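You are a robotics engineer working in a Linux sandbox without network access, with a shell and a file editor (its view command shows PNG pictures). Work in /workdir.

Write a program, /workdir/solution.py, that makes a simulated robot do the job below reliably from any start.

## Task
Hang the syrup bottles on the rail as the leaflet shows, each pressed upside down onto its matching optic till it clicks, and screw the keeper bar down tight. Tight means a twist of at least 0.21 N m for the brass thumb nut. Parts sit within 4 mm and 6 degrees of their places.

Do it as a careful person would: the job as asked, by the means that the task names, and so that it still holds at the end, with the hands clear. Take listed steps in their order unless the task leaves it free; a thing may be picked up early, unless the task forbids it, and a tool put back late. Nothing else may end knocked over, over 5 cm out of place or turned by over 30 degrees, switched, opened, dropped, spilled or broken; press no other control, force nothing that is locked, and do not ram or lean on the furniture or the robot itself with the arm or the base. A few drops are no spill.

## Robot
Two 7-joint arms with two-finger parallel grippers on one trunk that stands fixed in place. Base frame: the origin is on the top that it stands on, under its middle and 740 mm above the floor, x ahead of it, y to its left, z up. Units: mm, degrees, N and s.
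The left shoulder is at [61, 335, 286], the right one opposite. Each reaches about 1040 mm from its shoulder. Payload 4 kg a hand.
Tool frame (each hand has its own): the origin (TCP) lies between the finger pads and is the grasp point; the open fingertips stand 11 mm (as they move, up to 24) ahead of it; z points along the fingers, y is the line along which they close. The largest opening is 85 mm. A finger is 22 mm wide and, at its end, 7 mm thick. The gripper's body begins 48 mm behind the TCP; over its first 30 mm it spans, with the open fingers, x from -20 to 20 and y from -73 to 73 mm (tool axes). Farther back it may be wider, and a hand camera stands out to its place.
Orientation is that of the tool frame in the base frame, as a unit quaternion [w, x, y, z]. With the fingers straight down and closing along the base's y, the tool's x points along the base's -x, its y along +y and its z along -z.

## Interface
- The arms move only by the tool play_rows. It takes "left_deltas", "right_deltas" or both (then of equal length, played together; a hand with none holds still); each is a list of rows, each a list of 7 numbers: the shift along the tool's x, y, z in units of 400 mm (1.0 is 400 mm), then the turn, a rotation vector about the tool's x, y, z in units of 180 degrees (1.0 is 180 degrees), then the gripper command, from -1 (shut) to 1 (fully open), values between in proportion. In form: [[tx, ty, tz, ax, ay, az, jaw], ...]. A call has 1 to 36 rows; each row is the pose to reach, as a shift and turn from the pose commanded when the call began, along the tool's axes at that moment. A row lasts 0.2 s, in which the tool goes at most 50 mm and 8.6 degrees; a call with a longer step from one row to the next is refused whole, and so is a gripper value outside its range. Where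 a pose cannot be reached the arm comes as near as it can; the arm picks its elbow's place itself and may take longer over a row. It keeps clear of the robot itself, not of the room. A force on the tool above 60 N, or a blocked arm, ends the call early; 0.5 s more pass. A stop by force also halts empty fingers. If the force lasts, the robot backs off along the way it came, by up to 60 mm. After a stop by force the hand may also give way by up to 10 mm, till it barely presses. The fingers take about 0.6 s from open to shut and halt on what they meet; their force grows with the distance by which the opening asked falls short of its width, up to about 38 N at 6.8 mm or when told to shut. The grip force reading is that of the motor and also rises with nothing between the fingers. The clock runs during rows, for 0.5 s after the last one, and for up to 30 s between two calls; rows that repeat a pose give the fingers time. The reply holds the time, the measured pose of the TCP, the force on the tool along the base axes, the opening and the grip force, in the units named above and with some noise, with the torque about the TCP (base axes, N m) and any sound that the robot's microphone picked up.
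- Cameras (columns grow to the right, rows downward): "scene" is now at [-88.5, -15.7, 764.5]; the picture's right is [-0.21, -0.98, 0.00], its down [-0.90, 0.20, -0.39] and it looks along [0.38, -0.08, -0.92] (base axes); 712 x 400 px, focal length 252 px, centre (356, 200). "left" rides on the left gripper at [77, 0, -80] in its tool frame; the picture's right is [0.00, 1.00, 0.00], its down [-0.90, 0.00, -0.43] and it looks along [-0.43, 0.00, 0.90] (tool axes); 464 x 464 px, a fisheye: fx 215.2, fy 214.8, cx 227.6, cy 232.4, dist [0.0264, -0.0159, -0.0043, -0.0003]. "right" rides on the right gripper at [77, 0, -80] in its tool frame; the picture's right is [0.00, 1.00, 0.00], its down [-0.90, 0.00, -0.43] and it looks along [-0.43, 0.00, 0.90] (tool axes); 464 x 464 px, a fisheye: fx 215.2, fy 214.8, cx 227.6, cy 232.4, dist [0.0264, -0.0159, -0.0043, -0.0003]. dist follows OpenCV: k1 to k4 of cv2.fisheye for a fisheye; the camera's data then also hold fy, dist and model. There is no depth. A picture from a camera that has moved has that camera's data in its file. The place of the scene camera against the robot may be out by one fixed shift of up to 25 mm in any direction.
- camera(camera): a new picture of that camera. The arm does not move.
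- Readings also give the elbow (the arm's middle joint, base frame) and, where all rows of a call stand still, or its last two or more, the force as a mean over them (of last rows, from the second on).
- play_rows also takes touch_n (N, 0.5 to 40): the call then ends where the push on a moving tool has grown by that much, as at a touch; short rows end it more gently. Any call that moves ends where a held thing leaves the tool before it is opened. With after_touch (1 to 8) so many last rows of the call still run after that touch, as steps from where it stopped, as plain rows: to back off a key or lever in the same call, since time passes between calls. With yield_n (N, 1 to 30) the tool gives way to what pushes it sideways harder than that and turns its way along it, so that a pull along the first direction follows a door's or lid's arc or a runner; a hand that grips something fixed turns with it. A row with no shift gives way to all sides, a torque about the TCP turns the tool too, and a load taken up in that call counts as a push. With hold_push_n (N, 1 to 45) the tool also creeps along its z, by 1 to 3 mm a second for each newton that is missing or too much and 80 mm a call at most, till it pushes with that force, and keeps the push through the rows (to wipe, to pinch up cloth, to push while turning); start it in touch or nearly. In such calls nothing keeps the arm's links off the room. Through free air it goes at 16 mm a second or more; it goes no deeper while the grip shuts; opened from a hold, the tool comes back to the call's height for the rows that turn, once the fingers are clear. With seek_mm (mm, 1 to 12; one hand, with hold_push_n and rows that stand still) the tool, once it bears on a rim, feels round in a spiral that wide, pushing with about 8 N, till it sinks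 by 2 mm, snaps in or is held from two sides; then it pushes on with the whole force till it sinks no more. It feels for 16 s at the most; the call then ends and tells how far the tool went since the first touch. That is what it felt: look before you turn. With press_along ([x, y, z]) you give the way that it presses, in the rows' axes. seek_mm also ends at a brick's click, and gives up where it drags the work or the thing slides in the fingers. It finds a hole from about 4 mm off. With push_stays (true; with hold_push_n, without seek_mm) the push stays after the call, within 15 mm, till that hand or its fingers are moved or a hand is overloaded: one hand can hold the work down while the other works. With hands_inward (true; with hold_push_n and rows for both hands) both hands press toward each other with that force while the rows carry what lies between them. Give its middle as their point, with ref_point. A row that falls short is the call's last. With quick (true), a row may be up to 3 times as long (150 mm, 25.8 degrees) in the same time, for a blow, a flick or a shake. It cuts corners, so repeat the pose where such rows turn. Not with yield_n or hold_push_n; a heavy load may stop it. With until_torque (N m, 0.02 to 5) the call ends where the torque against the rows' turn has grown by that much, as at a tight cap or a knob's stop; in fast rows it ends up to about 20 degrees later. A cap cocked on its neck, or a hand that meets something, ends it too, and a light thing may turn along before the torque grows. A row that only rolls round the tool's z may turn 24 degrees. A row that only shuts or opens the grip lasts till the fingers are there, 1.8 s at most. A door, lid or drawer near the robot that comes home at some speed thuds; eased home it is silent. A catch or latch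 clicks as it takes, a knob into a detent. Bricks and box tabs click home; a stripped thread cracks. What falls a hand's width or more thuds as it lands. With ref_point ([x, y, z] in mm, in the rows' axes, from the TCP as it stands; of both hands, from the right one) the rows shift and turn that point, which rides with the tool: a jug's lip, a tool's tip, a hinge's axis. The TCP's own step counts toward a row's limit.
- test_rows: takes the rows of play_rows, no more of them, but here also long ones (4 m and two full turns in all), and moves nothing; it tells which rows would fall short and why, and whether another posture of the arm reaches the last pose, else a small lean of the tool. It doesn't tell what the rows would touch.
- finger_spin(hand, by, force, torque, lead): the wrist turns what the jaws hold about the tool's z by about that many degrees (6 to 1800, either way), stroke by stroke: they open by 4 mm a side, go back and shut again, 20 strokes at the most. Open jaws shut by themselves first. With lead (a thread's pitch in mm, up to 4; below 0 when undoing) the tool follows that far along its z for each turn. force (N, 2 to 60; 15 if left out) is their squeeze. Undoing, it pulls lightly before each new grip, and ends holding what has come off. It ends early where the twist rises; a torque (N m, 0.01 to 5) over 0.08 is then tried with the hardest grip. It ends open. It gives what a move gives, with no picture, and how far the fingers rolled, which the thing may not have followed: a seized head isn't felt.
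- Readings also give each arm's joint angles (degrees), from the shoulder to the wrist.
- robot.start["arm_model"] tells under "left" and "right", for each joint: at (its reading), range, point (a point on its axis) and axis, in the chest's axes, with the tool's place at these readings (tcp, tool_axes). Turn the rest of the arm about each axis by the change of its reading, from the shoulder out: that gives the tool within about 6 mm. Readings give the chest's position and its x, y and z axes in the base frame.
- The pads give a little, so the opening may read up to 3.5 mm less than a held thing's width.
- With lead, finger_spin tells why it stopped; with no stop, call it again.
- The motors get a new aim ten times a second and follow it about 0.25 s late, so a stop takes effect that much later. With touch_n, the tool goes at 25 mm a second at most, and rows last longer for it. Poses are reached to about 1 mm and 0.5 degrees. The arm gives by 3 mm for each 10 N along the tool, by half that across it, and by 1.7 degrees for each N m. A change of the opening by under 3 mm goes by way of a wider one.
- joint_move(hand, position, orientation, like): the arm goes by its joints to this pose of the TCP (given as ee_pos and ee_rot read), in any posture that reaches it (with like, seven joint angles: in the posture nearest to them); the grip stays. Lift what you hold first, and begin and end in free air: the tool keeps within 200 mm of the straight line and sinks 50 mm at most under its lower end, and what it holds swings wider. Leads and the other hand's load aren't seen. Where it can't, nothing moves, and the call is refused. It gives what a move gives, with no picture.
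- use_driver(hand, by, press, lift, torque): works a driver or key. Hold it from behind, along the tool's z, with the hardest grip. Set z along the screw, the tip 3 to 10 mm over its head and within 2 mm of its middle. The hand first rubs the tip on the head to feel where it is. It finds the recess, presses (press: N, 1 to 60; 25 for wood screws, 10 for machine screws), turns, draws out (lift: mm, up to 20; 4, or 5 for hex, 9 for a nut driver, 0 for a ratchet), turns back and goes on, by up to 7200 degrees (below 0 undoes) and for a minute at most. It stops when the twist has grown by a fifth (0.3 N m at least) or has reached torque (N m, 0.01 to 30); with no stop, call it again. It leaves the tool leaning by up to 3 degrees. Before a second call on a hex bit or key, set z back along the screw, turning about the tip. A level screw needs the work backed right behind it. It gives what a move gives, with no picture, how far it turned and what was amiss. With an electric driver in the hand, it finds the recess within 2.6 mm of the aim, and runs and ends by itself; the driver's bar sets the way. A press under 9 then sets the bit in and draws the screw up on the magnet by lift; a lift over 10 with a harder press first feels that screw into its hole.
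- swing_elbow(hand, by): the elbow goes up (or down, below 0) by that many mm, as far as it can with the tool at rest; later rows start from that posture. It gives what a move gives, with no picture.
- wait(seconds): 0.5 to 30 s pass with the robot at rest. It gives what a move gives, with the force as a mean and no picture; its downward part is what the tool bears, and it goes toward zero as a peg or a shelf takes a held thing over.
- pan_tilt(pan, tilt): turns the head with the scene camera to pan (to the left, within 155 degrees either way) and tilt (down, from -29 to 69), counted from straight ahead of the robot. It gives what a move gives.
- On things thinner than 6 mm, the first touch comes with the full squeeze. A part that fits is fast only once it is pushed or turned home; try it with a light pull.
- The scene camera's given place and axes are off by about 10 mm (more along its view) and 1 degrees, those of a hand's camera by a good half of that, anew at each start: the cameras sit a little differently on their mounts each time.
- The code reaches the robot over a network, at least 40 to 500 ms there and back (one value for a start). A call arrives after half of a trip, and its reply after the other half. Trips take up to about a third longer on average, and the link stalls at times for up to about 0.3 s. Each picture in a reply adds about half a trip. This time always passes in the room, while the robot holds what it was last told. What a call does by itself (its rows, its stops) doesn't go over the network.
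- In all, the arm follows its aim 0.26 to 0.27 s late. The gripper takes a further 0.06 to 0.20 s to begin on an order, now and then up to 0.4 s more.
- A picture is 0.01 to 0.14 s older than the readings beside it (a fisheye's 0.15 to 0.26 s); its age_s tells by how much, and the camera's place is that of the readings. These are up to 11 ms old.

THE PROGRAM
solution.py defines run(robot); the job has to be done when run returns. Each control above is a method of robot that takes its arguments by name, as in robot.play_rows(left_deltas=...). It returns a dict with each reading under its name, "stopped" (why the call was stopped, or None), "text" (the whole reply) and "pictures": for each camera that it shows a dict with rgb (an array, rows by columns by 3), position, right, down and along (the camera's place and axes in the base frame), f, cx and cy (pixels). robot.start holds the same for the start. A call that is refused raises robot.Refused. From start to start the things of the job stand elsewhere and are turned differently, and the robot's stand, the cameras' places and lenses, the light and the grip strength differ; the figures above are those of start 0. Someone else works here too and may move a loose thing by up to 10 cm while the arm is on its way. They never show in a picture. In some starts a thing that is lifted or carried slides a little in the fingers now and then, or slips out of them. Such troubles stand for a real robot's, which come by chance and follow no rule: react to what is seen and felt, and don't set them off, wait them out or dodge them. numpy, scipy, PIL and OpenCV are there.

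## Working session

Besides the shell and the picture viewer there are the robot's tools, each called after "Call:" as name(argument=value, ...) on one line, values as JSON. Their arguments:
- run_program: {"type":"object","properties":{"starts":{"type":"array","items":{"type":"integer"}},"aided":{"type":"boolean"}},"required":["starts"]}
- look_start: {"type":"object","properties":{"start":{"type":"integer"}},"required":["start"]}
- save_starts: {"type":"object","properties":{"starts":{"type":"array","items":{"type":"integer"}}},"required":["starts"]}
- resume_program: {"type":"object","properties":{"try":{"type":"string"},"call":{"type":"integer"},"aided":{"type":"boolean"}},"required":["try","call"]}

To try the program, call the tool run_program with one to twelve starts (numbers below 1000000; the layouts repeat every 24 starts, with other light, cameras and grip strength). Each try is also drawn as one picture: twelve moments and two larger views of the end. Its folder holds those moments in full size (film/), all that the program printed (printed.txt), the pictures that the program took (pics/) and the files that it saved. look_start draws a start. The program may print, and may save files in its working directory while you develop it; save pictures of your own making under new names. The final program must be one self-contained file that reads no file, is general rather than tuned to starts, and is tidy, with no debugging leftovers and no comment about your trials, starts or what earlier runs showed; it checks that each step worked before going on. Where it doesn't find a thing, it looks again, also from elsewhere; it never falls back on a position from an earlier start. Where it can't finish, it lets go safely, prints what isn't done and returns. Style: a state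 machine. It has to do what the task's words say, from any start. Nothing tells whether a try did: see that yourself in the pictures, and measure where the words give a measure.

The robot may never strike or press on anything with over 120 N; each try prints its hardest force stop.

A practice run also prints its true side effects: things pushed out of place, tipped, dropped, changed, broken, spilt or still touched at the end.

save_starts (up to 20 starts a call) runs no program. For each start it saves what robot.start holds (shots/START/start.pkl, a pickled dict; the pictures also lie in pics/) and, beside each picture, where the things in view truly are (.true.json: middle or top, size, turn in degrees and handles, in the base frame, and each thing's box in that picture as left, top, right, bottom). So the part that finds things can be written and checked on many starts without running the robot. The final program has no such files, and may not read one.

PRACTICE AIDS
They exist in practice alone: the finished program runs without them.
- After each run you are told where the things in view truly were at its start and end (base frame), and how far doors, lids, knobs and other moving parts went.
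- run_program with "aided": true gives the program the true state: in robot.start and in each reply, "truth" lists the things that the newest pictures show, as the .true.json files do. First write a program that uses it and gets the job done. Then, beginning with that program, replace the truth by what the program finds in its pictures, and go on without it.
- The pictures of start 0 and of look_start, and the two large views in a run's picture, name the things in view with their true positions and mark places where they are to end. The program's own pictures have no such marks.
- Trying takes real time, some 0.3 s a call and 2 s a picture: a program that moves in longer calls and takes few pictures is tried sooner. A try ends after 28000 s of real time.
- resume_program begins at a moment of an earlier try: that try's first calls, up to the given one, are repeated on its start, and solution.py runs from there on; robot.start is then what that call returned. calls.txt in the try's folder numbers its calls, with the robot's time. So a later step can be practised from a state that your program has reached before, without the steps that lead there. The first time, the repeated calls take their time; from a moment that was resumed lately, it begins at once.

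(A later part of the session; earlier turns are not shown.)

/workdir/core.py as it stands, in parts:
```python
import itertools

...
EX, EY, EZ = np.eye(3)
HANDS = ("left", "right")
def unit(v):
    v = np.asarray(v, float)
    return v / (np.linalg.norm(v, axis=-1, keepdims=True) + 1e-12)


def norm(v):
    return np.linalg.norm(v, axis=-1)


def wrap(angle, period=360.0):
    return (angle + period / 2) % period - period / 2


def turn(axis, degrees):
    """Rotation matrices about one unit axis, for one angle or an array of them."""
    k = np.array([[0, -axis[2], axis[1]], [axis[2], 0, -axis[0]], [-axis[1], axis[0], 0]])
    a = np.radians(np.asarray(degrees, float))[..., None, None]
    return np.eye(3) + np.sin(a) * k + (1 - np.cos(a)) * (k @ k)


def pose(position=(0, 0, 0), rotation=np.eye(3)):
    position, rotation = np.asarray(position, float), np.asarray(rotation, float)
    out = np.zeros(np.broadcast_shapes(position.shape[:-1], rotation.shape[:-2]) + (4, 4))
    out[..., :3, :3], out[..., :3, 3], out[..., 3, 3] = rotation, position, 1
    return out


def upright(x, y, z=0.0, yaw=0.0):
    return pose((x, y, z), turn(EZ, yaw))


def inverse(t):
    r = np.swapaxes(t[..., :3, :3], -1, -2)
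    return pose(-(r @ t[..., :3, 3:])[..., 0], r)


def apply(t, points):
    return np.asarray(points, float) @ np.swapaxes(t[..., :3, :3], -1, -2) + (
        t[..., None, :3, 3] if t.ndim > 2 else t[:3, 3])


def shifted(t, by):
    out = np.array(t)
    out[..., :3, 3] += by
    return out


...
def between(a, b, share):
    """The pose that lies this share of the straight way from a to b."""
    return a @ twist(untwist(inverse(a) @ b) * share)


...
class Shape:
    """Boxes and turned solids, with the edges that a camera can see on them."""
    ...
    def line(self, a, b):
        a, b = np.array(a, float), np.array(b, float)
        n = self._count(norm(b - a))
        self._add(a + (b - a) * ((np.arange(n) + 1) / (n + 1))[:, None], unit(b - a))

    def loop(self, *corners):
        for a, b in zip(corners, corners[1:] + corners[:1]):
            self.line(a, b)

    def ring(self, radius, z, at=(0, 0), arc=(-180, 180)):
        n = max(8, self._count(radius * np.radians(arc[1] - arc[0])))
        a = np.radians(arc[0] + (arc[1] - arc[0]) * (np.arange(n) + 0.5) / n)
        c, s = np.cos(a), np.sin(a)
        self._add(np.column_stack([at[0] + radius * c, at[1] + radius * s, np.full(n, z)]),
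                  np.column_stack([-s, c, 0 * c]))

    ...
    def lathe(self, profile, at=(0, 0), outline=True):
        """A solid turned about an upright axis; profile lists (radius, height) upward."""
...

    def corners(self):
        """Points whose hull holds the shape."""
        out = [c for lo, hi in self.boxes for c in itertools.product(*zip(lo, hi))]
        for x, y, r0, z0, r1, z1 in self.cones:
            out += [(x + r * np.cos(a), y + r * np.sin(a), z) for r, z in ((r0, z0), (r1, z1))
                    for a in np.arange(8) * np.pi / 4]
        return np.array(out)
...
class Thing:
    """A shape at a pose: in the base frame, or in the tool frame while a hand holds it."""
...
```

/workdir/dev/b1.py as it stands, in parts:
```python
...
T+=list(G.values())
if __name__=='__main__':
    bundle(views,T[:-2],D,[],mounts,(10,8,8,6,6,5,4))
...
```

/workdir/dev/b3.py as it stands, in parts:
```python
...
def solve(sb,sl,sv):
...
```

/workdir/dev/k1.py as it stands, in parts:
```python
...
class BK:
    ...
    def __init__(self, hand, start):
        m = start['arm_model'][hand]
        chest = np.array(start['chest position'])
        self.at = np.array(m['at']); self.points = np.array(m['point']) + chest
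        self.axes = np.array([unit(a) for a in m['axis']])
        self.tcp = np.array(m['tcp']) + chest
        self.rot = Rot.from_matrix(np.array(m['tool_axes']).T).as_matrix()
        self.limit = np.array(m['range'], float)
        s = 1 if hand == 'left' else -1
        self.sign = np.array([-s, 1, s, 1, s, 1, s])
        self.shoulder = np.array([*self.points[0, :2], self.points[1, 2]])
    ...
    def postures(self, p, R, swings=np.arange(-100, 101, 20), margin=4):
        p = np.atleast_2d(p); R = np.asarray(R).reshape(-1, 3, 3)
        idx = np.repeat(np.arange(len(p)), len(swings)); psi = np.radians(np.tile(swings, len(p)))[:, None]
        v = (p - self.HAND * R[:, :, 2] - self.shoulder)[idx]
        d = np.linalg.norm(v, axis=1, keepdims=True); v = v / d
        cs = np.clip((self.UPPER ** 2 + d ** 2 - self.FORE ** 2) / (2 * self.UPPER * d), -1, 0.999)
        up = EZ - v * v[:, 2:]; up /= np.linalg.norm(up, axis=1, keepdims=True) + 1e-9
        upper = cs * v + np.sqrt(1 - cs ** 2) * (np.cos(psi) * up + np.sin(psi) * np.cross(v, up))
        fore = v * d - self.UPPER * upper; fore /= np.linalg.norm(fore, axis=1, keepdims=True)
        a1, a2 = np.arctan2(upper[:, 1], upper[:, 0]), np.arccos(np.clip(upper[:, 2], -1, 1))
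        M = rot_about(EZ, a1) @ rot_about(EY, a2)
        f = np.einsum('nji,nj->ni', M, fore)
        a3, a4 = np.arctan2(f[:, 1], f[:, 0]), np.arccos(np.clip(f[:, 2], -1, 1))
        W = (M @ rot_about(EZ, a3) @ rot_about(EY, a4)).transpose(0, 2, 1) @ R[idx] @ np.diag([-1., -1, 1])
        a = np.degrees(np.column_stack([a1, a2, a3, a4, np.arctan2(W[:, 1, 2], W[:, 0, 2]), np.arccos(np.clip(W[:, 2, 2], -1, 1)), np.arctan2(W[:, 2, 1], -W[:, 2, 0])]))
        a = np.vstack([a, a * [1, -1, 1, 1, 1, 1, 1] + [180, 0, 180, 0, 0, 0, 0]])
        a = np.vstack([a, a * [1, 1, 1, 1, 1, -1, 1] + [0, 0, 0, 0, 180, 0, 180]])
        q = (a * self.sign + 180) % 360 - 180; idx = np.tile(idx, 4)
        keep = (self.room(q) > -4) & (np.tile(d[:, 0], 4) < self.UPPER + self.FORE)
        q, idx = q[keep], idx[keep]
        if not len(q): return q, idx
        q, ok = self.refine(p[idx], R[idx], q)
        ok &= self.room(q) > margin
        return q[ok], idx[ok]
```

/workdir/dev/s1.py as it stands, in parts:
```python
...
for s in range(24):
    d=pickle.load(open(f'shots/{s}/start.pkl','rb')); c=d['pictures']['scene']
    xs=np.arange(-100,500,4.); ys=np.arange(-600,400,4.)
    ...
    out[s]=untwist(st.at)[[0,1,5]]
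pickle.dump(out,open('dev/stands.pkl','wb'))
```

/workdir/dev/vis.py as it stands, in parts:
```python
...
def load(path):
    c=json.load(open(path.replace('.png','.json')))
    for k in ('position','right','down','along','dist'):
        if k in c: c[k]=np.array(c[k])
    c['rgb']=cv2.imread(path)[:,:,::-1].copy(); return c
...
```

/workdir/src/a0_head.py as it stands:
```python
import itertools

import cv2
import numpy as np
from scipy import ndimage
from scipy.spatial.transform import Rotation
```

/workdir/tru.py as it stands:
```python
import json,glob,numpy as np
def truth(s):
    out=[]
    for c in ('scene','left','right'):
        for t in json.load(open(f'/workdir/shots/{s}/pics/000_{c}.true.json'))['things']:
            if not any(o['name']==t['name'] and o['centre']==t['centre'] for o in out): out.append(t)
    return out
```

```bash
cd /workdir; python3 - <<'E'
s=open('src/b_shape.py').read()
s=s.replace('''    def corners(self):''','''    def distance(self, points):
        """Distance of each point from the solids; below zero inside them."""
        gaps = []
        if self.boxes:
            lo, hi = np.array(self.boxes).transpose(1, 0, 2)
            d = np.maximum(lo - points[:, None], points[:, None] - hi)
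            gaps.append(norm(np.maximum(d, 0)) + np.minimum(d.max(2), 0))
        if self.cones:
            x, y, r0, z0, r1, z1 = np.array(self.cones).T
            z = points[:, 2:]
            radius = r0 + (r1 - r0) * np.clip((z - z0) / (z1 - z0), 0, 1)
            out, up = np.hypot(points[:, :1] - x, points[:, 1:2] - y) - radius, np.maximum(z0 - z, z - z1)
            gaps.append(np.hypot(np.maximum(out, 0), np.maximum(up, 0)) + np.minimum(np.maximum(out, up), 0))
        return np.hstack(gaps).min(1)

    @functools.cached_property
    def corners(self):''')
open('src/b_shape.py','w').write(s)
s=open('src/a0_head.py').read().replace("import itertools","import functools\nimport itertools")
open('src/a0_head.py','w').write(s)
E
cat > src/d_parts.py <<'E'
# Every part's frame has x toward the stand's front, y along the rail and z up, as the part stands on the table.
PITCH = 88.0
RAIL_X, RAIL_TOP = -29.0, 80.4
POST_X, POST_Y, POST_TOP, STUD_TOP = 21.0, 155.0, 205.0, 275.0
SLOT_X, SLOT_TOP, POCKET_X, BRACKET_TOP = -7.3, 34.3, 8.2, 42.0
TONGUE_X, TONGUE_END, HOOK_UNDERSIDE, COLLAR_TOP, CORK_TOP = -34.4, 43.8, 67.6, 80.4, 103.0
BOTTLE_HEIGHT, SLEEVE_HEIGHT, BAR_THICKNESS, NUT_HEIGHT = 150.0, 45.0, 8.0, 18.0


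def rectangle(shape, x, y, z):
    """A flat rectangle's edges; one of x, y and z is a number, the other two are ranges."""
    spans = [np.atleast_1d(v) for v in (x, y, z)]
    a, b, c, d = (tuple(p) for p in itertools.product(*spans))
    shape.loop(a, b, d, c)


def make_stand():
    s = Shape(4.0)
    s.box((-58.3, 58.3), (-184.7, 184.7), (0, 8.3), edges="")
    rectangle(s, (-58.3, 58.3), (-184.7, 184.7), 8.3)
    s.box((RAIL_X - 4.4, RAIL_X + 4.4), (-140, 140), (40.7, RAIL_TOP))
    for at in ((POST_X, POST_Y), (POST_X, -POST_Y)):
        s.lathe([(10, 8), (10, POST_TOP)], at)
        s.spacing = 2.0
        s.lathe([(4, POST_TOP), (4, STUD_TOP)], at)
        s.ring(10, POST_TOP, at)
        s.ring(4, STUD_TOP, at)
        s.spacing = 4.0
    s.spacing = 2.0
    for y in (-PITCH, 0, PITCH):
        rectangle(s, (39, 55.2), (y - 30.6, y + 30.6), 8.3)
        rectangle(s, RAIL_X + 4.4, (y - 17, y + 17), (45.3, 75.2))
        for side in (-20.7, 20.7):
            s.lathe([(4, RAIL_TOP), (1.7, 88.5)], (RAIL_X, y + side))
    return s


def make_bracket():
    s, width = Shape(2.0), (-16.8, 16.8)
    back, front, slot = -18.7, 17.6, (SLOT_X - 5.45, SLOT_X + 5.45)
    for x, low in (((back, slot[0]), 0), ((slot[1], front), 0), ((back, front), SLOT_TOP)):
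        s.box(x, width, (low, BRACKET_TOP), edges="")
    side = [(back, 0), (back, BRACKET_TOP), (front, BRACKET_TOP), (front, 0),
            (slot[1], 0), (slot[1], SLOT_TOP), (slot[0], SLOT_TOP), (slot[0], 0)]
    for y in width:
        s.loop(*[(x, y, z) for x, z in side])
    for x, z in side:
        s.line((x, width[0], z), (x, width[1], z))
    rectangle(s, (POCKET_X - 4.5, POCKET_X + 4.5), (-10.5, 10.5), BRACKET_TOP)
    return s


def make_optic():
    s, width = Shape(2.0), (-9.9, 9.9)
    s.lathe([(22, 0), (22, 12)], outline=False)
    s.lathe([(9.2, 22.8), (20.7, 33.5), (20.7, 47)])
    s.lathe([(19.5, 47), (19.5, 66.3)], outline=False)
    s.lathe([(20.7, 66.3), (20.7, COLLAR_TOP)])
    s.lathe([(8.5, COLLAR_TOP), (8.5, 99), (7.3, CORK_TOP)])
    for radius, z in ((20.7, 47), (20.7, 66.3), (20.7, COLLAR_TOP), (8.5, COLLAR_TOP), (7.3, CORK_TOP)):
        s.ring(radius, z)
    back, inner, top = TONGUE_X - 3.9, TONGUE_X + 3.9, 76.7
    s.box((back, -15), width, (HOOK_UNDERSIDE, top), edges="")
    s.box((back, inner), width, (TONGUE_END, top), edges="")
    side = [(-18, top), (back, top), (back, TONGUE_END), (inner, TONGUE_END), (inner, HOOK_UNDERSIDE),
            (-18, HOOK_UNDERSIDE)]
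    for y in width:
        for (x0, z0), (x1, z1) in zip(side, side[1:]):
            s.line((x0, y, z0), (x1, y, z1))
    for x, z in side[1:4]:
        s.line((x, width[0], z), (x, width[1], z))
    return s


def make_bottle():
    s = Shape(3.0)
    s.lathe([(24.4, 2), (24.4, 96), (21.8, 107), (14.5, 121)])
    s.ring(24, 1.5)
    s.spacing = 2.0
    s.lathe([(13.1, 121), (13.1, BOTTLE_HEIGHT)])
    for radius, z in ((13.1, 122.5), (13.1, BOTTLE_HEIGHT), (10, BOTTLE_HEIGHT)):
        s.ring(radius, z)
    for z in (21.3, 80.5):
        s.ring(24.4, z, arc=(-43, 43))
    for a in np.radians([-43, 43]):
        s.line(*[(24.4 * np.cos(a), 24.4 * np.sin(a), z) for z in (21.3, 80.5)])
    return s


def make_tube(radius, bore, height):
    s = Shape(1.5)
    s.lathe([(radius, 0), (radius, height)])
    for r, z in ((radius, 0), (radius, height), (bore, height)):
        s.ring(r, z)
    return s


def make_bar():
    s = Shape(4.0)
    s.box((-15, 15), (-172, 172), (0, BAR_THICKNESS))
    s.spacing = 1.5
    for y in (-POST_Y, POST_Y):
        s.ring(5, BAR_THICKNESS, (0, y))
    return s


def make_leaflet():
    """The board's own plane: x out of its face, y along its foot, z up its slope."""
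    s = Shape(6.0)
    s.box((-3, 0), (-210, 210), (0, 297), edges="")
    rectangle(s, 0, (-210, 210), (0, 297))
    return s


def make_solid(*boxes, lathes=()):
    s = Shape()
    for box in boxes:
        s.box(*box, edges="")
    for profile, at in lathes:
        s.lathe(profile, at, outline=False)
    return s


SHAPES = {"stand": make_stand(), "bracket": make_bracket(), "optic": make_optic(), "bottle": make_bottle(),
          "sleeve": make_tube(10.7, 4.8, SLEEVE_HEIGHT), "nut": make_tube(15.2, 4.0, NUT_HEIGHT),
          "bar": make_bar(), "leaflet": make_leaflet()}

# Balls (x, y, z, radius) that hold a carried part.
LOAD_BALLS = {
    "bracket": [(x, y, z, 13) for x in (-8, 8) for y in (-7, 7) for z in (10, 32)],
    "optic": [(0, 0, 16, 24), (0, 0, 42, 23), (0, 0, 68, 24), (0, 0, 94, 11), (-31, 0, 68, 13), (-34, 0, 52, 12)],
    "bottle": [(0, 0, z, 27) for z in (18, 45, 72, 98)] + [(0, 0, 137, 16)],
    "sleeve": [(0, 0, z, 13) for z in (9, 23, 36)],
    "nut": [(0, 0, 9, 17)],
    "bar": [(0, y, 4, 17) for y in range(-160, 161, 20)],
}
E
cat > src/e_arm.py <<'E'
FULL_OPENING = 85.0


def fingertip(opening):
    """How far the fingertips stand ahead of the TCP at this opening."""
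    return float(np.sqrt(57.15 ** 2 - (opening / 2 - 5.5) ** 2) - 33.0)


def tool_balls(opening):
    """Balls (x, y, z, radius) that hold the hand, with a margin that grows away from the fingertips."""
    h, t = opening / 2, fingertip(opening)
    finger = [(x, h + 3.5, t - 4.5, 5) for x in (-7, 0, 7)]
    finger += [(x, h + 7.5, t - z, 9.5) for x in (-3.5, 3.5) for z in (16, 31)]
    finger += [(x, h + 15, t - 53, 16) for x in (-4, 4)]
    finger += [(0, h / 2 + 41, -60, 19), (0, 60, -82, 18), (0, 46, -102, 20), (0, h / 2 + 9, -62, 20)]
    body = [(0, 0, -98, 42), (0, 0, -130, 45), (0, 0, -165, 50), (0, 0, -205, 50), (0, 0, -250, 50),
            (78, 0, -90, 21), (87, 0, -112, 22), (52, 0, -112, 17), (-40, 0, -92, 27), (-40, 0, -122, 27),
            (52, 22, -180, 34), (52, -22, -180, 34)]
    return np.array(finger + [(x, -y, z, r) for x, y, z, r in finger] + body, float)


class Arm:
    """One arm's joints: where they put the tool and the links, and which readings reach a pose."""

    UPPER, FORE, HAND = 420.8, 314.4, 309.5
    LINK_RADII = np.array([58] * 2 + [56] * 5 + [58] * 2 + [54] * 3 + [50] * 3, float)

    def __init__(self, hand, start):
        model, chest = start["arm_model"][hand], np.array(start["chest position"])
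        self.at, self.limits = np.array(model["at"]), np.array(model["range"], float)
        self.points, self.axes = np.array(model["point"]) + chest, unit(model["axis"])
        self.tcp = np.array(model["tcp"]) + chest
        self.tool_axes = Rotation.from_matrix(np.array(model["tool_axes"]).T).as_matrix()
        self.side = 1 if hand == "left" else -1
        self.signs = np.array([-self.side, 1, self.side, 1, self.side, 1, self.side])
        self.shoulder = np.array([*self.points[0, :2], self.points[1, 2]])

    def forward(self, q):
        """Tool poses, and each joint's point and axis, for rows of joint angles."""
        q = np.atleast_2d(q)
        r, t = np.broadcast_to(np.eye(3), (len(q), 3, 3)), np.zeros((len(q), 3))
        points, axes = np.empty((2, len(q), 7, 3))
        for i in range(7):
            points[:, i], axes[:, i] = r @ self.points[i] + t, r @ self.axes[i]
            r = r @ turn(self.axes[i], q[:, i] - self.at[i])
            t = points[:, i] - r @ self.points[i]
        return pose(r @ self.tcp + t, r @ self.tool_axes), points, axes

    def links(self, q):
        """Tool poses and the centres of the link balls: shoulder, upper arm, elbow, forearm, wrist."""
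        tool, p, a = self.forward(q)
        shoulder, elbow, wrist = p[:, 1], p[:, 3], p[:, 5]
        centres = [shoulder + 14 * a[:, 1], shoulder - 14 * a[:, 1]]
        centres += [shoulder + (elbow - shoulder) * s / 6 for s in range(1, 6)]
        centres += [elbow + 14 * a[:, 3], elbow - 14 * a[:, 3]]
        centres += [elbow + (wrist - elbow) * s / 5 for s in range(1, 5)]
        centres += [wrist + 14 * a[:, 5], wrist - 14 * a[:, 5]]
        return tool, np.stack(centres, 1)

    def follow(self, goal, q, rounds=8):
        """The postures nearest to q that reach the goal poses, and which of them did."""
        q = np.array(np.atleast_2d(q), float)
        for left in range(rounds, -1, -1):
            tool, points, axes = self.forward(q)
            spin = Rotation.from_matrix(goal[..., :3, :3] @ tool[:, :3, :3].transpose(0, 2, 1)).as_rotvec()
            miss = np.hstack([(goal[..., :3, 3] - tool[:, :3, 3]) / 300, spin])
            worst = np.abs(miss).max(1)
            if not left or worst.max() < 3e-4:
                return q, worst < 2e-3
            j = np.concatenate([np.cross(axes, tool[:, None, :3, 3] - points) / 300, axes], 2)
            step = (j @ np.linalg.solve(j.transpose(0, 2, 1) @ j + 3e-4 * np.eye(6), miss[..., None]))[..., 0]
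            q += np.degrees(step * np.minimum(1, 0.4 / (np.abs(step).max(1, keepdims=True) + 1e-9)))

    def room(self, q):
        """Degrees to the nearest joint limit."""
        return np.minimum(q - self.limits[:, 0], self.limits[:, 1] - q).min(-1)

    def postures(self, goals, swings=np.arange(-100, 101, 20)):
        """Postures for each goal pose over the elbow's swing, with the index of the goal that each one reaches."""
        index = np.repeat(np.arange(len(goals)), len(swings))
        swing = np.radians(np.tile(swings, len(goals)))[:, None]
        wrist = (goals[:, :3, 3] - self.HAND * goals[:, :3, 2] - self.shoulder)[index]
        span, along = norm(wrist)[:, None], unit(wrist)
        cosine = np.clip((self.UPPER ** 2 + span ** 2 - self.FORE ** 2) / (2 * self.UPPER * span), -1, 0.999)
        up = unit(EZ - along * along[:, 2:])
        upper = cosine * along + np.sqrt(1 - cosine ** 2) * (np.cos(swing) * up + np.sin(swing) * np.cross(along, up))

        def aim(v):
            return np.degrees([np.arctan2(v[:, 1], v[:, 0]), np.arccos(np.clip(v[:, 2], -1, 1))])

        a1, a2 = aim(upper)
        frame = turn(EZ, a1) @ turn(EY, a2)
        a3, a4 = aim(np.einsum("nji,nj->ni", frame, unit(wrist - self.UPPER * upper)))
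        rest = (frame @ turn(EZ, a3) @ turn(EY, a4)).transpose(0, 2, 1) @ goals[index, :3, :3]
        a = np.column_stack([a1, a2, a3, a4, *aim(rest[:, :, 2]), np.degrees(np.arctan2(-rest[:, 2, 1], rest[:, 2, 0]))])
        a = np.vstack([a, a * [1, -1, 1, 1, 1, 1, 1] + [180, 0, 180, 0, 0, 0, 0]])
        a = np.vstack([a, a * [1, 1, 1, 1, 1, -1, 1] + [0, 0, 0, 0, 180, 0, 180]])
        q, index = wrap(a * self.signs), np.tile(index, 4)
        keep = (self.room(q) > 0) & (np.tile(span[:, 0], 4) < self.UPPER + self.FORE)
        q, index = q[keep], index[keep]
        if not len(q):
            return q, index
        q, reached = self.follow(goals[index], q, rounds=5)
        return q[reached], index[reached]
E
cat > src/f_plan.py <<'E'
def mast():
    """The robot's own fixed parts between the arms."""
    foot = make_solid(((-135, 64), (-33, 33), (0, 128)), ((-215, -45), (-90, 90), (690, 840)),
                      lathes=[([(53, 0), (53, 58)], (-8, 0))])
    pole = make_solid(((-38, 38), (-23, 23), (0, 660)))
    return [Thing("robot", foot, np.eye(4)), Thing("robot", pole, pose((0, 0, 100), turn(EY, -14.5)))]


class Space:
    """The free space for one arm, with its fingers and its load as they are or will be."""

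    def __init__(self, arm, obstacles, other_balls, wall, opening, load=None):
        self.arm, self.obstacles, self.other, self.wall = arm, obstacles, other_balls, wall
        self.hand_balls = tool_balls(opening)
        if load is not None:
            kind, in_hand = load
            balls = np.array(LOAD_BALLS[kind], float)
            self.hand_balls = np.vstack([self.hand_balls, np.column_stack([apply(in_hand, balls[:, :3]), balls[:, 3]])])

    def _gaps(self, centres, radii, cap):
        flat, r = centres.reshape(-1, 3), np.tile(radii, len(centres))
        gap = np.minimum(flat[:, 2], flat[:, 0] - self.wall) - r
        for thing in self.obstacles:
            hull = apply(thing.at, thing.shape.corners)
            reach = (r + cap)[:, None]
            near = np.flatnonzero(((flat > hull.min(0) - reach) & (flat < hull.max(0) + reach)).all(1))
            if len(near):
                gap[near] = np.minimum(gap[near], thing.shape.distance(apply(inverse(thing.at), flat[near])) - r[near])
        squares = (flat ** 2).sum(1)[:, None] - 2 * flat @ self.other[:, :3].T + (self.other[:, :3] ** 2).sum(1)
        gap = np.minimum(gap, (np.sqrt(np.maximum(squares, 0)) - self.other[:, 3]).min(1) - r)
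        return np.minimum(gap.reshape(len(centres), -1).min(1), cap)

    def _column_gaps(self, centres, radii):
        offset = centres - self.arm.shoulder
        offset[..., 2] = np.maximum(offset[..., 2], 0)
        return (norm(offset) - radii - 48).min(1)

    def hand_gap(self, tools, cap=40.0):
        """The least gap of the hand and its load, for each tool pose."""
        centres, radii = apply(tools, self.hand_balls[:, :3]), self.hand_balls[:, 3]
        return np.minimum(self._gaps(centres, radii, cap), self._column_gaps(centres, radii))

    def gap(self, q, cap=40.0):
        """The least gap of the whole arm, for each posture."""
        tools, links = self.arm.links(q)
        radii = self.arm.LINK_RADII
        gap = np.minimum(self.hand_gap(tools, cap), self._gaps(links[:, 2:], radii[2:], cap))
        gap = np.minimum(gap, self._column_gaps(links[:, 10:], radii[10:] - 8))
        own = apply(inverse(tools), links[:, :8])
        apart = norm(own[:, :, None] - self.hand_balls[:, :3]) - self.hand_balls[:, 3] - (radii[:8, None] - 8)
        return np.minimum(gap, apart.min((1, 2)))

    def passable(self, a, b, need):
        """Whether the straight way in joint space keeps the gap; need holds it for both ends and between."""
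        n = int(np.sum(np.abs(b - a) * [10, 12, 8, 8, 4, 5, 2]) / 45) + 2
        share = np.linspace(0, 1, n)
        for part in (share[2::4], share):
            q = a + (b - a) * part[:, None]
            if len(q) and (self.gap(q) < need(q)).any():
                return False
        return True

    def route(self, start, goal, rng, margin=22.0, tries=500):
        """Joint waypoints from start to goal, or None."""
        ends = np.array([start, goal])
        at_ends = np.minimum(self.gap(ends) - 2, margin)

        def need(q):
            away = np.abs(q[:, None] - ends).max(2)
            return np.minimum((at_ends + 0.6 * np.maximum(away - 8, 0)).min(1), margin)

        if self.passable(start, goal, need):
            return [start, goal]
        low = np.maximum(ends.min(0) - 45, self.arm.limits[:, 0] + 6)
        high = np.minimum(ends.max(0) + 45, self.arm.limits[:, 1] - 6)
        trees = [([start], [-1]), ([goal], [-1])]

        def grow(tree, toward, stride):
            nodes, parents = tree
            i = int(norm((np.array(nodes) - toward) * [1, 1, 1, 1, 0.5, 0.6, 0.3]).argmin())
            step = toward - nodes[i]
            new = nodes[i] + step * min(1, stride / (np.abs(step).max() + 1e-9))
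            if not self.passable(nodes[i], new, need):
                return None
            nodes.append(new)
            parents.append(i)
            return new

        def branch(tree):
            nodes, parents = tree
            i = len(nodes) - 1
            while i >= 0:
                yield nodes[i]
                i = parents[i]

        for attempt in range(tries):
            new = grow(trees[attempt % 2], rng.uniform(low, high), rng.uniform(15, 60))
            if new is not None and grow(trees[1 - attempt % 2], new, 360) is not None:
                return self._shorten(list(branch(trees[0]))[::-1] + list(branch(trees[1]))[1:], need)
        return None

    def _shorten(self, path, need):
        for _ in range(2):
            path = [p for a, b in zip(path, path[1:]) for p in (a, (a + b) / 2)] + path[-1:]
            out, i = [path[0]], 0
            while i < len(path) - 1:
                i = next(j for j in range(len(path) - 1, i, -1) if j == i + 1 or self.passable(path[i], path[j], need))
                out.append(path[i])
            path = out[::-1]
        return path


def rate_strokes(arm, stations):
    """Rate straight strokes of the tool.

    stations is a list of (space, tool poses), one pose for each candidate. The first station is where the work
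    is done. Returns rows of (candidate, merit, posture at the second station), the best first.
    """
    count = len(stations[0][1])
    alive = np.arange(count)
    for space, tools in stations:
        if len(alive):
            alive = alive[space.hand_gap(tools[alive]) > 0]
    if not len(alive):
        return []
    first, index = arm.postures(stations[0][1][alive])
    index, merit = alive[index], np.full(len(first), 100.0)
    entry = first
    for number, (space, tools) in enumerate(stations):
        if not len(index):
            return []
        q, reached = arm.follow(tools[index], first, rounds=6)
        ease = np.min([arm.room(q) - 3, np.abs(q[:, 5]) - 10, q[:, 3] - 16], axis=0)
        keep = np.flatnonzero(reached & (ease > 0) & (np.abs(q - first).max(1) < 50))
        gap = space.gap(q[keep]) if len(keep) else np.zeros(0)
        keep, gap = keep[gap > 0], gap[gap > 0]
        entry = q if number == 1 else entry
        first, entry, index = first[keep], entry[keep], index[keep]
        merit = np.min([merit[keep], 2 * np.minimum(ease[keep], 15), 20 + np.minimum(gap, 10)], axis=0)
    if not len(index):
        return []
    elbow = arm.forward(first)[1][:, 3, 2]
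    merit = merit - np.maximum(0, 560 - elbow) / 15 - np.maximum(0, np.abs(first[:, 2]) - 100) / 10
    return [(index[i], merit[i], entry[i]) for i in np.argsort(-merit)]
E
cat > src/g_grasp.py <<'E'
class Handling:
    """How one kind of part is gripped and put in its place."""

    def __init__(self, width, spare, rise, grips):
        self.width, self.opening, self.rise = width, min(FULL_OPENING, width + spare), rise
        self.grips = np.array([g for g, _ in grips])
        self.costs = np.array([c for _, c in grips], float)


def grip(centre, heading, lean, ahead):
    """A tool pose in a part's frame.

    The camera's side faces heading; lean tips the wrist toward that side (below zero) or away from it;
    the point centre lies so far ahead of the TCP.
    """
    r = turn(EZ, heading) @ turn(EY, -lean) @ np.diag([1.0, -1, -1])
    return pose(np.array(centre, float) - ahead * r[:, 2], r)


LEANS = (-45, -35, -25, -15, 0, 15, 25, 35, 45)
HANDLING = {
    "bracket": Handling(36.3, 20, 55, [(grip((0, 0, 30), h, lean, 10), abs(lean) / 6)
                                       for h in (90, -90) for lean in LEANS]),
    "optic": Handling(41.4, 20, 38, [(grip((0, 0, 73), h + turned, lean, 6), abs(lean) / 6 + abs(turned) / 6 + extra)
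                                     for h, extra in ((180, 0), (0, 3)) for turned in (-30, -15, 0, 15, 30)
                                     for lean in LEANS]),
    "bottle": Handling(48.8, 26, 34, [(grip((0, 0, z), 180 + turned, lean, 3), (90 - lean) / 5 + abs(turned) / 8 + z / 10)
                                      for z in (72, 84) for turned in range(-40, 41, 10) for lean in (88, 82, 76, 70)]),
    "sleeve": Handling(21.4, 22, 82, [(grip((0, 0, 32), h, lean, 10), abs(lean) / 4)
                                      for h in range(0, 360, 30) for lean in (-30, -15, 0, 15, 30)]),
    "nut": Handling(30.4, 20, 14, [(grip((0, 0, 3), h, 0, fingertip(30.4)), 0) for h in range(0, 360, 15)]),
    "bar": Handling(30.0, 22, 38, [(grip((0, y, 0.5), h, lean, fingertip(30) + abs(lean) / 6), abs(y) / 10 + abs(lean) / 3)
                                   for y in (0, -44, 44) for h in (90, -90) for lean in (-15, 0, 15)]),
}


def seat(kind, y):
    """Where a part ends, in the stand's frame."""
    bracket_z = RAIL_TOP - SLOT_TOP
    optic_z = bracket_z + BRACKET_TOP - HOOK_UNDERSIDE
    bar_z = POST_TOP + SLEEVE_HEIGHT
    return {"bracket": upright(RAIL_X - SLOT_X, y, bracket_z),
            "optic": upright(POST_X, y, optic_z),
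            "bottle": pose((POST_X, y, optic_z + COLLAR_TOP + BOTTLE_HEIGHT), turn(EX, 180)),
            "sleeve": upright(POST_X, y, POST_TOP),
            "bar": upright(POST_X, 0, bar_z),
            "nut": upright(POST_X, y, bar_z + BAR_THICKNESS)}[kind]
E
cat > mk.sh <<'E'
cat src/a0_head.py; for f in src/a_*.py src/[b-y]_*.py; do cat $f; echo; echo; done
E
sh mk.sh > core.py
cat > dev/p1.py <<'E'
from core import *
import pickle,time,sys
from tru import truth
np.set_printoptions(suppress=True,precision=0,linewidth=160)
ST=pickle.load(open('dev/stands.pkl','rb')); ST[12]=np.array([177,-208,0])
def world(s):
    T=[]
    for t in truth(s):
        k=t['name'].split()[-1]; x,y,z=t['centre']; yaw=t['yaw']-90; col=t['name'].split()[0]
        if k=='leaflet': continue
        if k=='optic': at=upright(x,y,0,yaw)@upright(9,0)
        elif k=='bottle': at=upright(x,y,0,yaw+180)
        elif k=='bar': at=upright(x,y,z-4,yaw)
        else: at=upright(x,y,0,yaw)
        T.append(Thing(k,SHAPES[k],at,col))
    return T
PARK={'left':np.array([-45,5,0,85,0,90,0.]),'right':np.array([-50,5,0,85,0,90,0.])}
def balls(arm,q):
    tool,l=arm.links(q); tb=tool_balls(85)
    col=[(*arm.shoulder[:2],z,56) for z in (30,90,150,210)]
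    return np.vstack([np.column_stack([l[0],arm.LINK_RADII]),np.column_stack([apply(tool[0],tb[:,:3]),tb[:,3]]),col])
if __name__=='__main__':
  for s in map(int,sys.argv[1:]):
    d=pickle.load(open(f'shots/{s}/start.pkl','rb')); A={h:Arm(h,d) for h in HANDS}
    stand=Thing('stand',SHAPES['stand'],upright(ST[s][0],ST[s][1],0,ST[s][2])); T=world(s); t0=time.time(); line=[]
    for kind in ('bracket','optic','bottle','sleeve','bar','nut'):
        H=HANDLING[kind]; parts=[t for t in T if t.kind==kind]
        ys={'bracket':[88,0,-88],'sleeve':[155,-155],'nut':[155,-155],'bar':[0]}.get(kind) or [{'green':88,'yellow':0,'red':-88}[t.colour] for t in parts]
        if kind in('bracket','sleeve','nut'): parts.sort(key=lambda t:-t.at[1,3])
        def ends(h,t,at,rise,back):
            ob=[o for o in T if o is not t]+[stand]+mast(); oth=balls(A[HANDS[1-HANDS.index(h)]],PARK[HANDS[1-HANDS.index(h)]])
            sp=Space(A[h],ob,oth,stand.at[0,3]-390,H.opening); G=at@H.grips
            r=rate_strokes(A[h],[(sp,G),(sp,shifted(G,[0,0,rise])),(sp,G@pose((0,0,-back/2))),(sp,G@pose((0,0,-back)))])
            m=np.full(len(G),-99.)
            for i,me,q in r[::-1]: m[i]=me
            return m
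        for t,y in zip(parts,ys):
            txt=f'{kind[:3]}{y:+d}:'
            for h in HANDS:
                a=ends(h,t,t.at,50,55); b=ends(h,t,stand.at@seat(kind,y),H.rise,45)
                if kind in ('sleeve','nut'):
                    L=np.round(H.grips[:,2,0],2); both=max(min(a[L==l].max(),b[L==l].max())-H.costs[L==l].min() for l in set(L))
                else: both=(np.minimum(a,b)-H.costs).max()
                f=lambda v:'--' if v<-50 else f'{v:.0f}'
                txt+=f'{h[0]}({f((a-H.costs).max())},{f((b-H.costs).max())},{f(both)})'
            line.append(txt)
        for t,y in zip(parts,ys): t.at=stand.at@seat(kind,y)
    print(s,f'{time.time()-t0:.0f}s',' '.join(line))
E
export OMP_NUM_THREADS=1 OPENBLAS_NUM_THREADS=1; python3 -m dev.p1 0 1 2 3 4 5 6 7 8 9 10 11 > /tmp/o1 & python3 -m dev.p1 12 13 14 15 16 17 18 19 20 21 22 23 > /tmp/o2; wait; cat /tmp/o1 /tmp/o2
```

```text
0 30s bra+88:l(30,--,--)r(30,--,--) bra+0:l(27,30,23)r(14,26,--) bra-88:l(--,28,--)r(30,17,17) opt-88:l(--,23,--)r(11,20,11) opt+0:l(28,30,28)r(22,24,0) opt+88:l(23,23,20)r(24,23,14) bot-88:l(6,12,--)r(--,9,--) bot+0:l(13,12,5)r(-12,15,--) bot+88:l(7,6,-19)r(--,12,--) sle+155:l(26,30,26)r(27,30,27) sle-155:l(30,24,24)r(30,20,20) bar+0:l(30,26,26)r(30,26,26) nut+155:l(--,30,--)r(25,30,25) nut-155:l(25,--,--)r(4,24,4)
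1 45s bra+88:l(29,30,29)r(13,--,--) bra+0:l(26,29,26)r(28,0,0) bra-88:l(--,--,--)r(24,--,--) opt-88:l(--,17,--)r(30,22,22) opt+0:l(--,30,--)r(28,24,--) opt+88:l(9,23,8)r(30,23,23) bot-88:l(9,7,--)r(8,-8,--) bot+0:l(3,10,--)r(11,10,-19) bot+88:l(--,-5,--)r(--,12,--) sle+155:l(30,30,30)r(29,30,29) sle-155:l(30,22,22)r(30,26,26) bar+0:l(25,26,25)r(30,26,26) nut+155:l(25,30,25)r(25,30,25) nut-155:l(25,--,--)r(--,30,--)
2 26s bra+88:l(29,30,29)r(29,--,--) bra+0:l(30,28,23)r(17,--,--) bra-88:l(--,--,--)r(30,--,--) opt-88:l(--,10,--)r(30,20,19) opt+0:l(--,26,--)r(19,24,18) opt+88:l(--,22,--)r(30,22,22) bot-88:l(11,7,--)r(7,3,-0) bot+0:l(7,9,--)r(7,9,-20) bot+88:l(--,-4,--)r(--,12,--) sle+155:l(28,30,28)r(30,30,30) sle-155:l(26,22,22)r(26,26,26) bar+0:l(21,26,21)r(30,26,26) nut+155:l(25,30,25)r(25,30,25) nut-155:l(19,--,--)r(--,30,--)
3 24s bra+88:l(19,30,--)r(9,--,--) bra+0:l(--,29,--)r(15,-4,-4) bra-88:l(--,--,--)r(24,--,--) opt-88:l(--,18,--)r(30,19,19) opt+0:l(--,28,--)r(28,24,23) opt+88:l(25,23,20)r(25,22,22) bot-88:l(8,8,--)r(9,-2,-10) bot+0:l(9,10,--)r(6,11,--) bot+88:l(13,0,-13)r(9,12,-11) sle+155:l(26,30,26)r(30,30,30) sle-155:l(28,20,20)r(26,26,26) bar+0:l(23,26,23)r(27,26,26) nut+155:l(25,30,25)r(24,30,24) nut-155:l(25,--,--)r(25,30,25)
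4 20s bra+88:l(30,--,--)r(30,--,--) bra+0:l(20,30,20)r(28,15,15) bra-88:l(--,30,--)r(26,24,9) opt-88:l(24,23,21)r(22,22,22) opt+0:l(--,30,--)r(28,28,19) opt+88:l(-17,23,--)r(19,23,19) bot-88:l(2,12,--)r(--,7,--) bot+0:l(9,12,-29)r(1,14,--) bot+88:l(-29,7,--)r(--,13,--) sle+155:l(-8,30,-8)r(22,30,22) sle-155:l(30,30,30)r(30,26,26) bar+0:l(30,26,26)r(30,26,26) nut+155:l(--,30,--)r(24,30,24) nut-155:l(25,30,25)r(24,30,24)
5 19s bra+88:l(19,30,17)r(8,--,--) bra+0:l(--,29,--)r(23,--,--) bra-88:l(--,--,--)r(30,--,--) opt-88:l(--,13,--)r(30,20,20) opt+0:l(--,27,--)r(28,24,24) opt+88:l(14,22,14)r(30,22,20) bot-88:l(11,7,--)r(--,-1,--) bot+0:l(12,9,-15)r(1,10,--) bot+88:l(13,-5,--)r(13,12,-10) sle+155:l(30,30,30)r(30,30,30) sle-155:l(25,22,22)r(26,26,26) bar+0:l(22,26,22)r(26,26,26) nut+155:l(18,30,18)r(25,30,25) nut-155:l(20,--,--)r(14,30,14)
6 27s bra+88:l(26,30,24)r(26,--,--) bra+0:l(24,30,24)r(26,0,--) bra-88:l(--,--,--)r(30,--,--) opt-88:l(--,17,--)r(30,22,-1) opt+0:l(--,30,--)r(28,24,14) opt+88:l(10,23,--)r(28,23,23) bot-88:l(10,7,--)r(2,-8,-16) bot+0:l(9,10,--)r(-26,11,--) bot+88:l(--,-4,--)r(--,12,--) sle+155:l(21,30,21)r(21,30,21) sle-155:l(19,22,18)r(26,26,26) bar+0:l(23,26,23)r(30,26,26) nut+155:l(11,30,11)r(25,30,25) nut-155:l(24,--,--)r(16,30,16)
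7 43s bra+88:l(25,30,25)r(28,--,--) bra+0:l(--,30,--)r(30,-1,-1) bra-88:l(--,--,--)r(30,--,--) opt-88:l(--,17,--)r(28,21,2) opt+0:l(--,30,--)r(26,24,--) opt+88:l(--,23,--)r(26,20,--) bot-88:l(9,8,--)r(7,-5,-5) bot+0:l(--,10,--)r(13,11,-8) bot+88:l(11,--,--)r(2,12,-11) sle+155:l(21,30,21)r(26,30,26) sle-155:l(17,22,17)r(26,26,26) bar+0:l(24,26,24)r(30,26,26) nut+155:l(25,30,25)r(24,30,24) nut-155:l(25,--,--)r(25,30,25)
8 35s bra+88:l(28,30,28)r(25,--,--) bra+0:l(23,30,16)r(26,3,--) bra-88:l(--,--,--)r(30,--,--) opt-88:l(--,19,--)r(30,20,20) opt+0:l(-8,30,--)r(28,24,--) opt+88:l(6,23,--)r(29,22,21) bot-88:l(14,8,-7)r(-35,-8,--) bot+0:l(4,10,--)r(4,11,--) bot+88:l(9,-0,--)r(-2,12,-13) sle+155:l(30,30,30)r(30,30,30) sle-155:l(19,20,18)r(26,26,26) bar+0:l(23,26,23)r(30,26,26) nut+155:l(25,30,25)r(25,30,25) nut-155:l(25,--,--)r(25,30,25)
9 20s bra+88:l(29,30,29)r(21,--,--) bra+0:l(--,30,--)r(24,-2,-2) bra-88:l(1,--,--)r(30,--,--) opt-88:l(-4,17,-5)r(30,19,2) opt+0:l(-14,30,--)r(28,24,-3) opt+88:l(--,23,--)r(30,22,15) bot-88:l(--,8,--)r(7,-4,-13) bot+0:l(9,5,--)r(--,11,--) bot+88:l(--,-3,--)r(-7,12,--) sle+155:l(26,30,26)r(30,30,30) sle-155:l(22,20,13)r(18,26,18) bar+0:l(19,26,19)r(21,26,21) nut+155:l(25,30,25)r(25,30,25) nut-155:l(13,--,--)r(--,30,--)
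10 18s bra+88:l(29,30,27)r(26,--,--) bra+0:l(--,30,--)r(30,-1,-1) bra-88:l(--,--,--)r(28,--,--) opt-88:l(--,17,--)r(26,19,19) opt+0:l(--,30,--)r(30,24,24) opt+88:l(26,23,21)r(28,22,22) bot-88:l(6,8,--)r(8,-5,-5) bot+0:l(9,10,--)r(1,11,--) bot+88:l(14,-3,--)r(11,12,-17) sle+155:l(30,30,30)r(30,30,30) sle-155:l(30,21,21)r(27,26,26) bar+0:l(21,26,21)r(30,26,26) nut+155:l(--,30,--)r(25,30,25) nut-155:l(11,--,--)r(25,30,25)
11 18s bra+88:l(28,30,28)r(26,--,--) bra+0:l(25,30,23)r(25,6,6) bra-88:l(--,21,--)r(30,--,--) opt-88:l(--,19,--)r(28,22,22) opt+0:l(18,30,14)r(28,24,24) opt+88:l(--,23,--)r(30,23,11) bot-88:l(2,8,--)r(6,-11,-11) bot+0:l(6,10,--)r(8,11,--) bot+88:l(6,-1,--)r(5,12,--) sle+155:l(22,30,22)r(30,30,30) sle-155:l(30,22,22)r(30,26,26) bar+0:l(22,26,22)r(30,26,26) nut+155:l(25,30,25)r(25,30,25) nut-155:l(25,--,--)r(22,30,22)
12 30s bra+88:l(27,30,27)r(28,2,2) bra+0:l(25,30,24)r(26,8,8) bra-88:l(18,18,--)r(27,--,--) opt-88:l(--,20,--)r(30,20,20) opt+0:l(-5,30,-15)r(26,24,-9) opt+88:l(6,23,6)r(30,23,16) bot-88:l(5,9,--)r(4,-9,-11) bot+0:l(--,11,--)r(--,12,--) bot+88:l(--,0,--)r(--,12,--) sle+155:l(26,30,26)r(30,30,30) sle-155:l(30,20,20)r(30,25,25) bar+0:l(23,26,23)r(30,26,26) nut+155:l(--,30,--)r(25,30,25) nut-155:l(25,--,--)r(25,30,25)
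13 37s bra+88:l(28,30,22)r(28,--,--) bra+0:l(26,28,25)r(26,--,--) bra-88:l(--,--,--)r(24,--,--) opt-88:l(--,15,--)r(30,20,8) opt+0:l(16,27,8)r(28,24,24) opt+88:l(-16,22,--)r(30,22,7) bot-88:l(1,7,--)r(8,-0,-11) bot+0:l(4,10,--)r(8,11,--) bot+88:l(--,-4,--)r(--,12,--) sle+155:l(26,30,26)r(26,30,26) sle-155:l(25,18,18)r(30,26,26) bar+0:l(24,26,24)r(30,26,26) nut+155:l(25,30,25)r(25,30,25) nut-155:l(25,--,--)r(--,30,--)
14 24s bra+88:l(30,30,30)r(28,--,--) bra+0:l(--,30,--)r(30,-2,--) bra-88:l(--,--,--)r(30,--,--) opt-88:l(--,17,--)r(30,19,19) opt+0:l(--,30,--)r(26,24,8) opt+88:l(--,23,--)r(28,22,-2) bot-88:l(14,8,3)r(2,-4,-13) bot+0:l(8,10,--)r(6,11,--) bot+88:l(--,-3,--)r(1,12,--) sle+155:l(25,30,25)r(25,30,25) sle-155:l(23,20,20)r(25,26,25) bar+0:l(25,26,25)r(30,26,26) nut+155:l(--,30,--)r(--,30,--) nut-155:l(25,--,--)r(25,30,25)
15 25s bra+88:l(27,30,27)r(27,--,--) bra+0:l(--,28,--)r(--,--,--) bra-88:l(--,--,--)r(21,--,--) opt-88:l(--,17,--)r(30,19,19) opt+0:l(10,27,--)r(26,22,22) opt+88:l(22,23,19)r(28,20,20) bot-88:l(10,8,--)r(--,2,--) bot+0:l(-6,10,--)r(11,12,-11) bot+88:l(13,-0,--)r(1,13,--) sle+155:l(26,30,26)r(30,30,30) sle-155:l(26,20,20)r(30,26,26) bar+0:l(23,26,23)r(30,26,26) nut+155:l(25,30,25)r(--,30,--) nut-155:l(25,--,--)r(23,30,23)
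16 19s bra+88:l(23,30,23)r(26,--,--) bra+0:l(--,30,--)r(9,4,--) bra-88:l(--,15,--)r(30,--,--) opt-88:l(--,19,--)r(30,20,8) opt+0:l(--,30,--)r(28,24,23) opt+88:l(13,23,13)r(30,22,19) bot-88:l(6,8,--)r(--,-9,--) bot+0:l(6,10,--)r(7,11,--) bot+88:l(-1,0,--)r(--,12,--) sle+155:l(25,30,25)r(26,30,26) sle-155:l(27,20,20)r(25,26,25) bar+0:l(21,26,21)r(30,26,26) nut+155:l(25,30,25)r(25,30,25) nut-155:l(25,--,--)r(25,30,25)
17 18s bra+88:l(26,30,26)r(26,--,--) bra+0:l(29,30,29)r(26,2,2) bra-88:l(--,--,--)r(24,--,--) opt-88:l(--,18,--)r(30,20,19) opt+0:l(--,30,--)r(30,24,24) opt+88:l(-20,23,--)r(28,22,22) bot-88:l(-1,8,--)r(--,-7,--) bot+0:l(7,10,--)r(6,11,--) bot+88:l(--,-1,--)r(--,12,--) sle+155:l(30,30,30)r(30,30,30) sle-155:l(30,20,20)r(30,26,26) bar+0:l(22,26,22)r(30,26,26) nut+155:l(--,30,--)r(--,30,--) nut-155:l(5,--,--)r(9,30,9)
18 24s bra+88:l(22,30,20)r(25,--,--) bra+0:l(--,30,--)r(30,5,5) bra-88:l(--,20,--)r(28,--,--) opt-88:l(--,18,--)r(30,22,19) opt+0:l(23,30,20)r(24,24,21) opt+88:l(18,23,16)r(28,23,23) bot-88:l(8,8,--)r(9,-11,-17) bot+0:l(10,10,--)r(5,11,--) bot+88:l(--,-3,--)r(--,12,--) sle+155:l(20,30,20)r(22,30,22) sle-155:l(--,22,--)r(20,26,20) bar+0:l(24,26,24)r(30,26,26) nut+155:l(25,30,25)r(25,30,25) nut-155:l(23,--,--)r(20,30,20)
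19 44s bra+88:l(30,30,30)r(30,4,4) bra+0:l(11,30,--)r(26,12,--) bra-88:l(--,17,--)r(26,-10,--) opt-88:l(--,20,--)r(30,20,20) opt+0:l(9,30,9)r(24,24,24) opt+88:l(--,23,--)r(30,22,22) bot-88:l(14,9,1)r(--,-3,--) bot+0:l(-17,9,--)r(10,12,-13) bot+88:l(9,-3,--)r(3,13,-13) sle+155:l(30,30,30)r(29,30,29) sle-155:l(--,20,--)r(14,25,14) bar+0:l(24,26,24)r(30,26,26) nut+155:l(25,30,25)r(25,30,25) nut-155:l(16,--,--)r(7,28,7)
20 39s bra+88:l(--,30,--)r(30,1,1) bra+0:l(--,30,--)r(--,7,--) bra-88:l(11,21,--)r(28,--,--) opt-88:l(--,19,--)r(30,22,22) opt+0:l(--,30,--)r(30,24,21) opt+88:l(--,23,--)r(26,21,--) bot-88:l(9,7,--)r(0,-11,--) bot+0:l(11,11,-11)r(-9,11,--) bot+88:l(3,--,--)r(6,11,--) sle+155:l(30,30,30)r(29,30,29) sle-155:l(30,20,20)r(30,26,26) bar+0:l(24,26,24)r(30,26,26) nut+155:l(--,30,--)r(25,30,25) nut-155:l(--,--,--)r(--,30,--)
21 27s bra+88:l(28,30,28)r(28,--,--) bra+0:l(22,30,22)r(26,0,0) bra-88:l(--,--,--)r(28,--,--) opt-88:l(--,17,--)r(30,20,20) opt+0:l(--,30,--)r(30,24,14) opt+88:l(--,23,--)r(22,22,-6) bot-88:l(6,8,--)r(3,-6,--) bot+0:l(2,10,-27)r(-2,11,--) bot+88:l(--,-3,--)r(--,12,--) sle+155:l(30,30,30)r(30,30,30) sle-155:l(22,21,20)r(30,26,26) bar+0:l(26,26,25)r(30,26,26) nut+155:l(17,30,17)r(15,30,15) nut-155:l(--,--,--)r(8,30,8)
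22 23s bra+88:l(30,28,28)r(30,30,30) bra+0:l(9,30,--)r(-5,28,--) bra-88:l(8,30,--)r(30,26,26) opt-88:l(20,23,18)r(22,23,7) opt+0:l(16,30,16)r(28,30,25) opt+88:l(29,23,20)r(26,23,23) bot-88:l(8,11,--)r(--,3,--) bot+0:l(--,12,--)r(--,12,--) bot+88:l(--,3,--)r(--,11,--) sle+155:l(4,30,4)r(24,30,24) sle-155:l(30,30,30)r(26,29,26) bar+0:l(30,26,26)r(30,26,26) nut+155:l(--,30,--)r(25,30,25) nut-155:l(21,30,21)r(25,30,25)
23 17s bra+88:l(20,30,20)r(21,--,--) bra+0:l(--,28,--)r(26,--,--) bra-88:l(2,--,--)r(30,--,--) opt-88:l(--,11,--)r(30,20,19) opt+0:l(21,26,21)r(26,24,11) opt+88:l(--,22,--)r(30,22,15) bot-88:l(11,7,--)r(-19,2,-35) bot+0:l(8,9,--)r(6,10,-21) bot+88:l(--,-4,--)r(--,12,--) sle+155:l(26,30,26)r(30,30,30) sle-155:l(21,22,20)r(22,26,22) bar+0:l(25,26,25)r(30,26,26) nut+155:l(25,30,25)r(25,30,25) nut-155:l(25,--,--)r(25,30,25)
```

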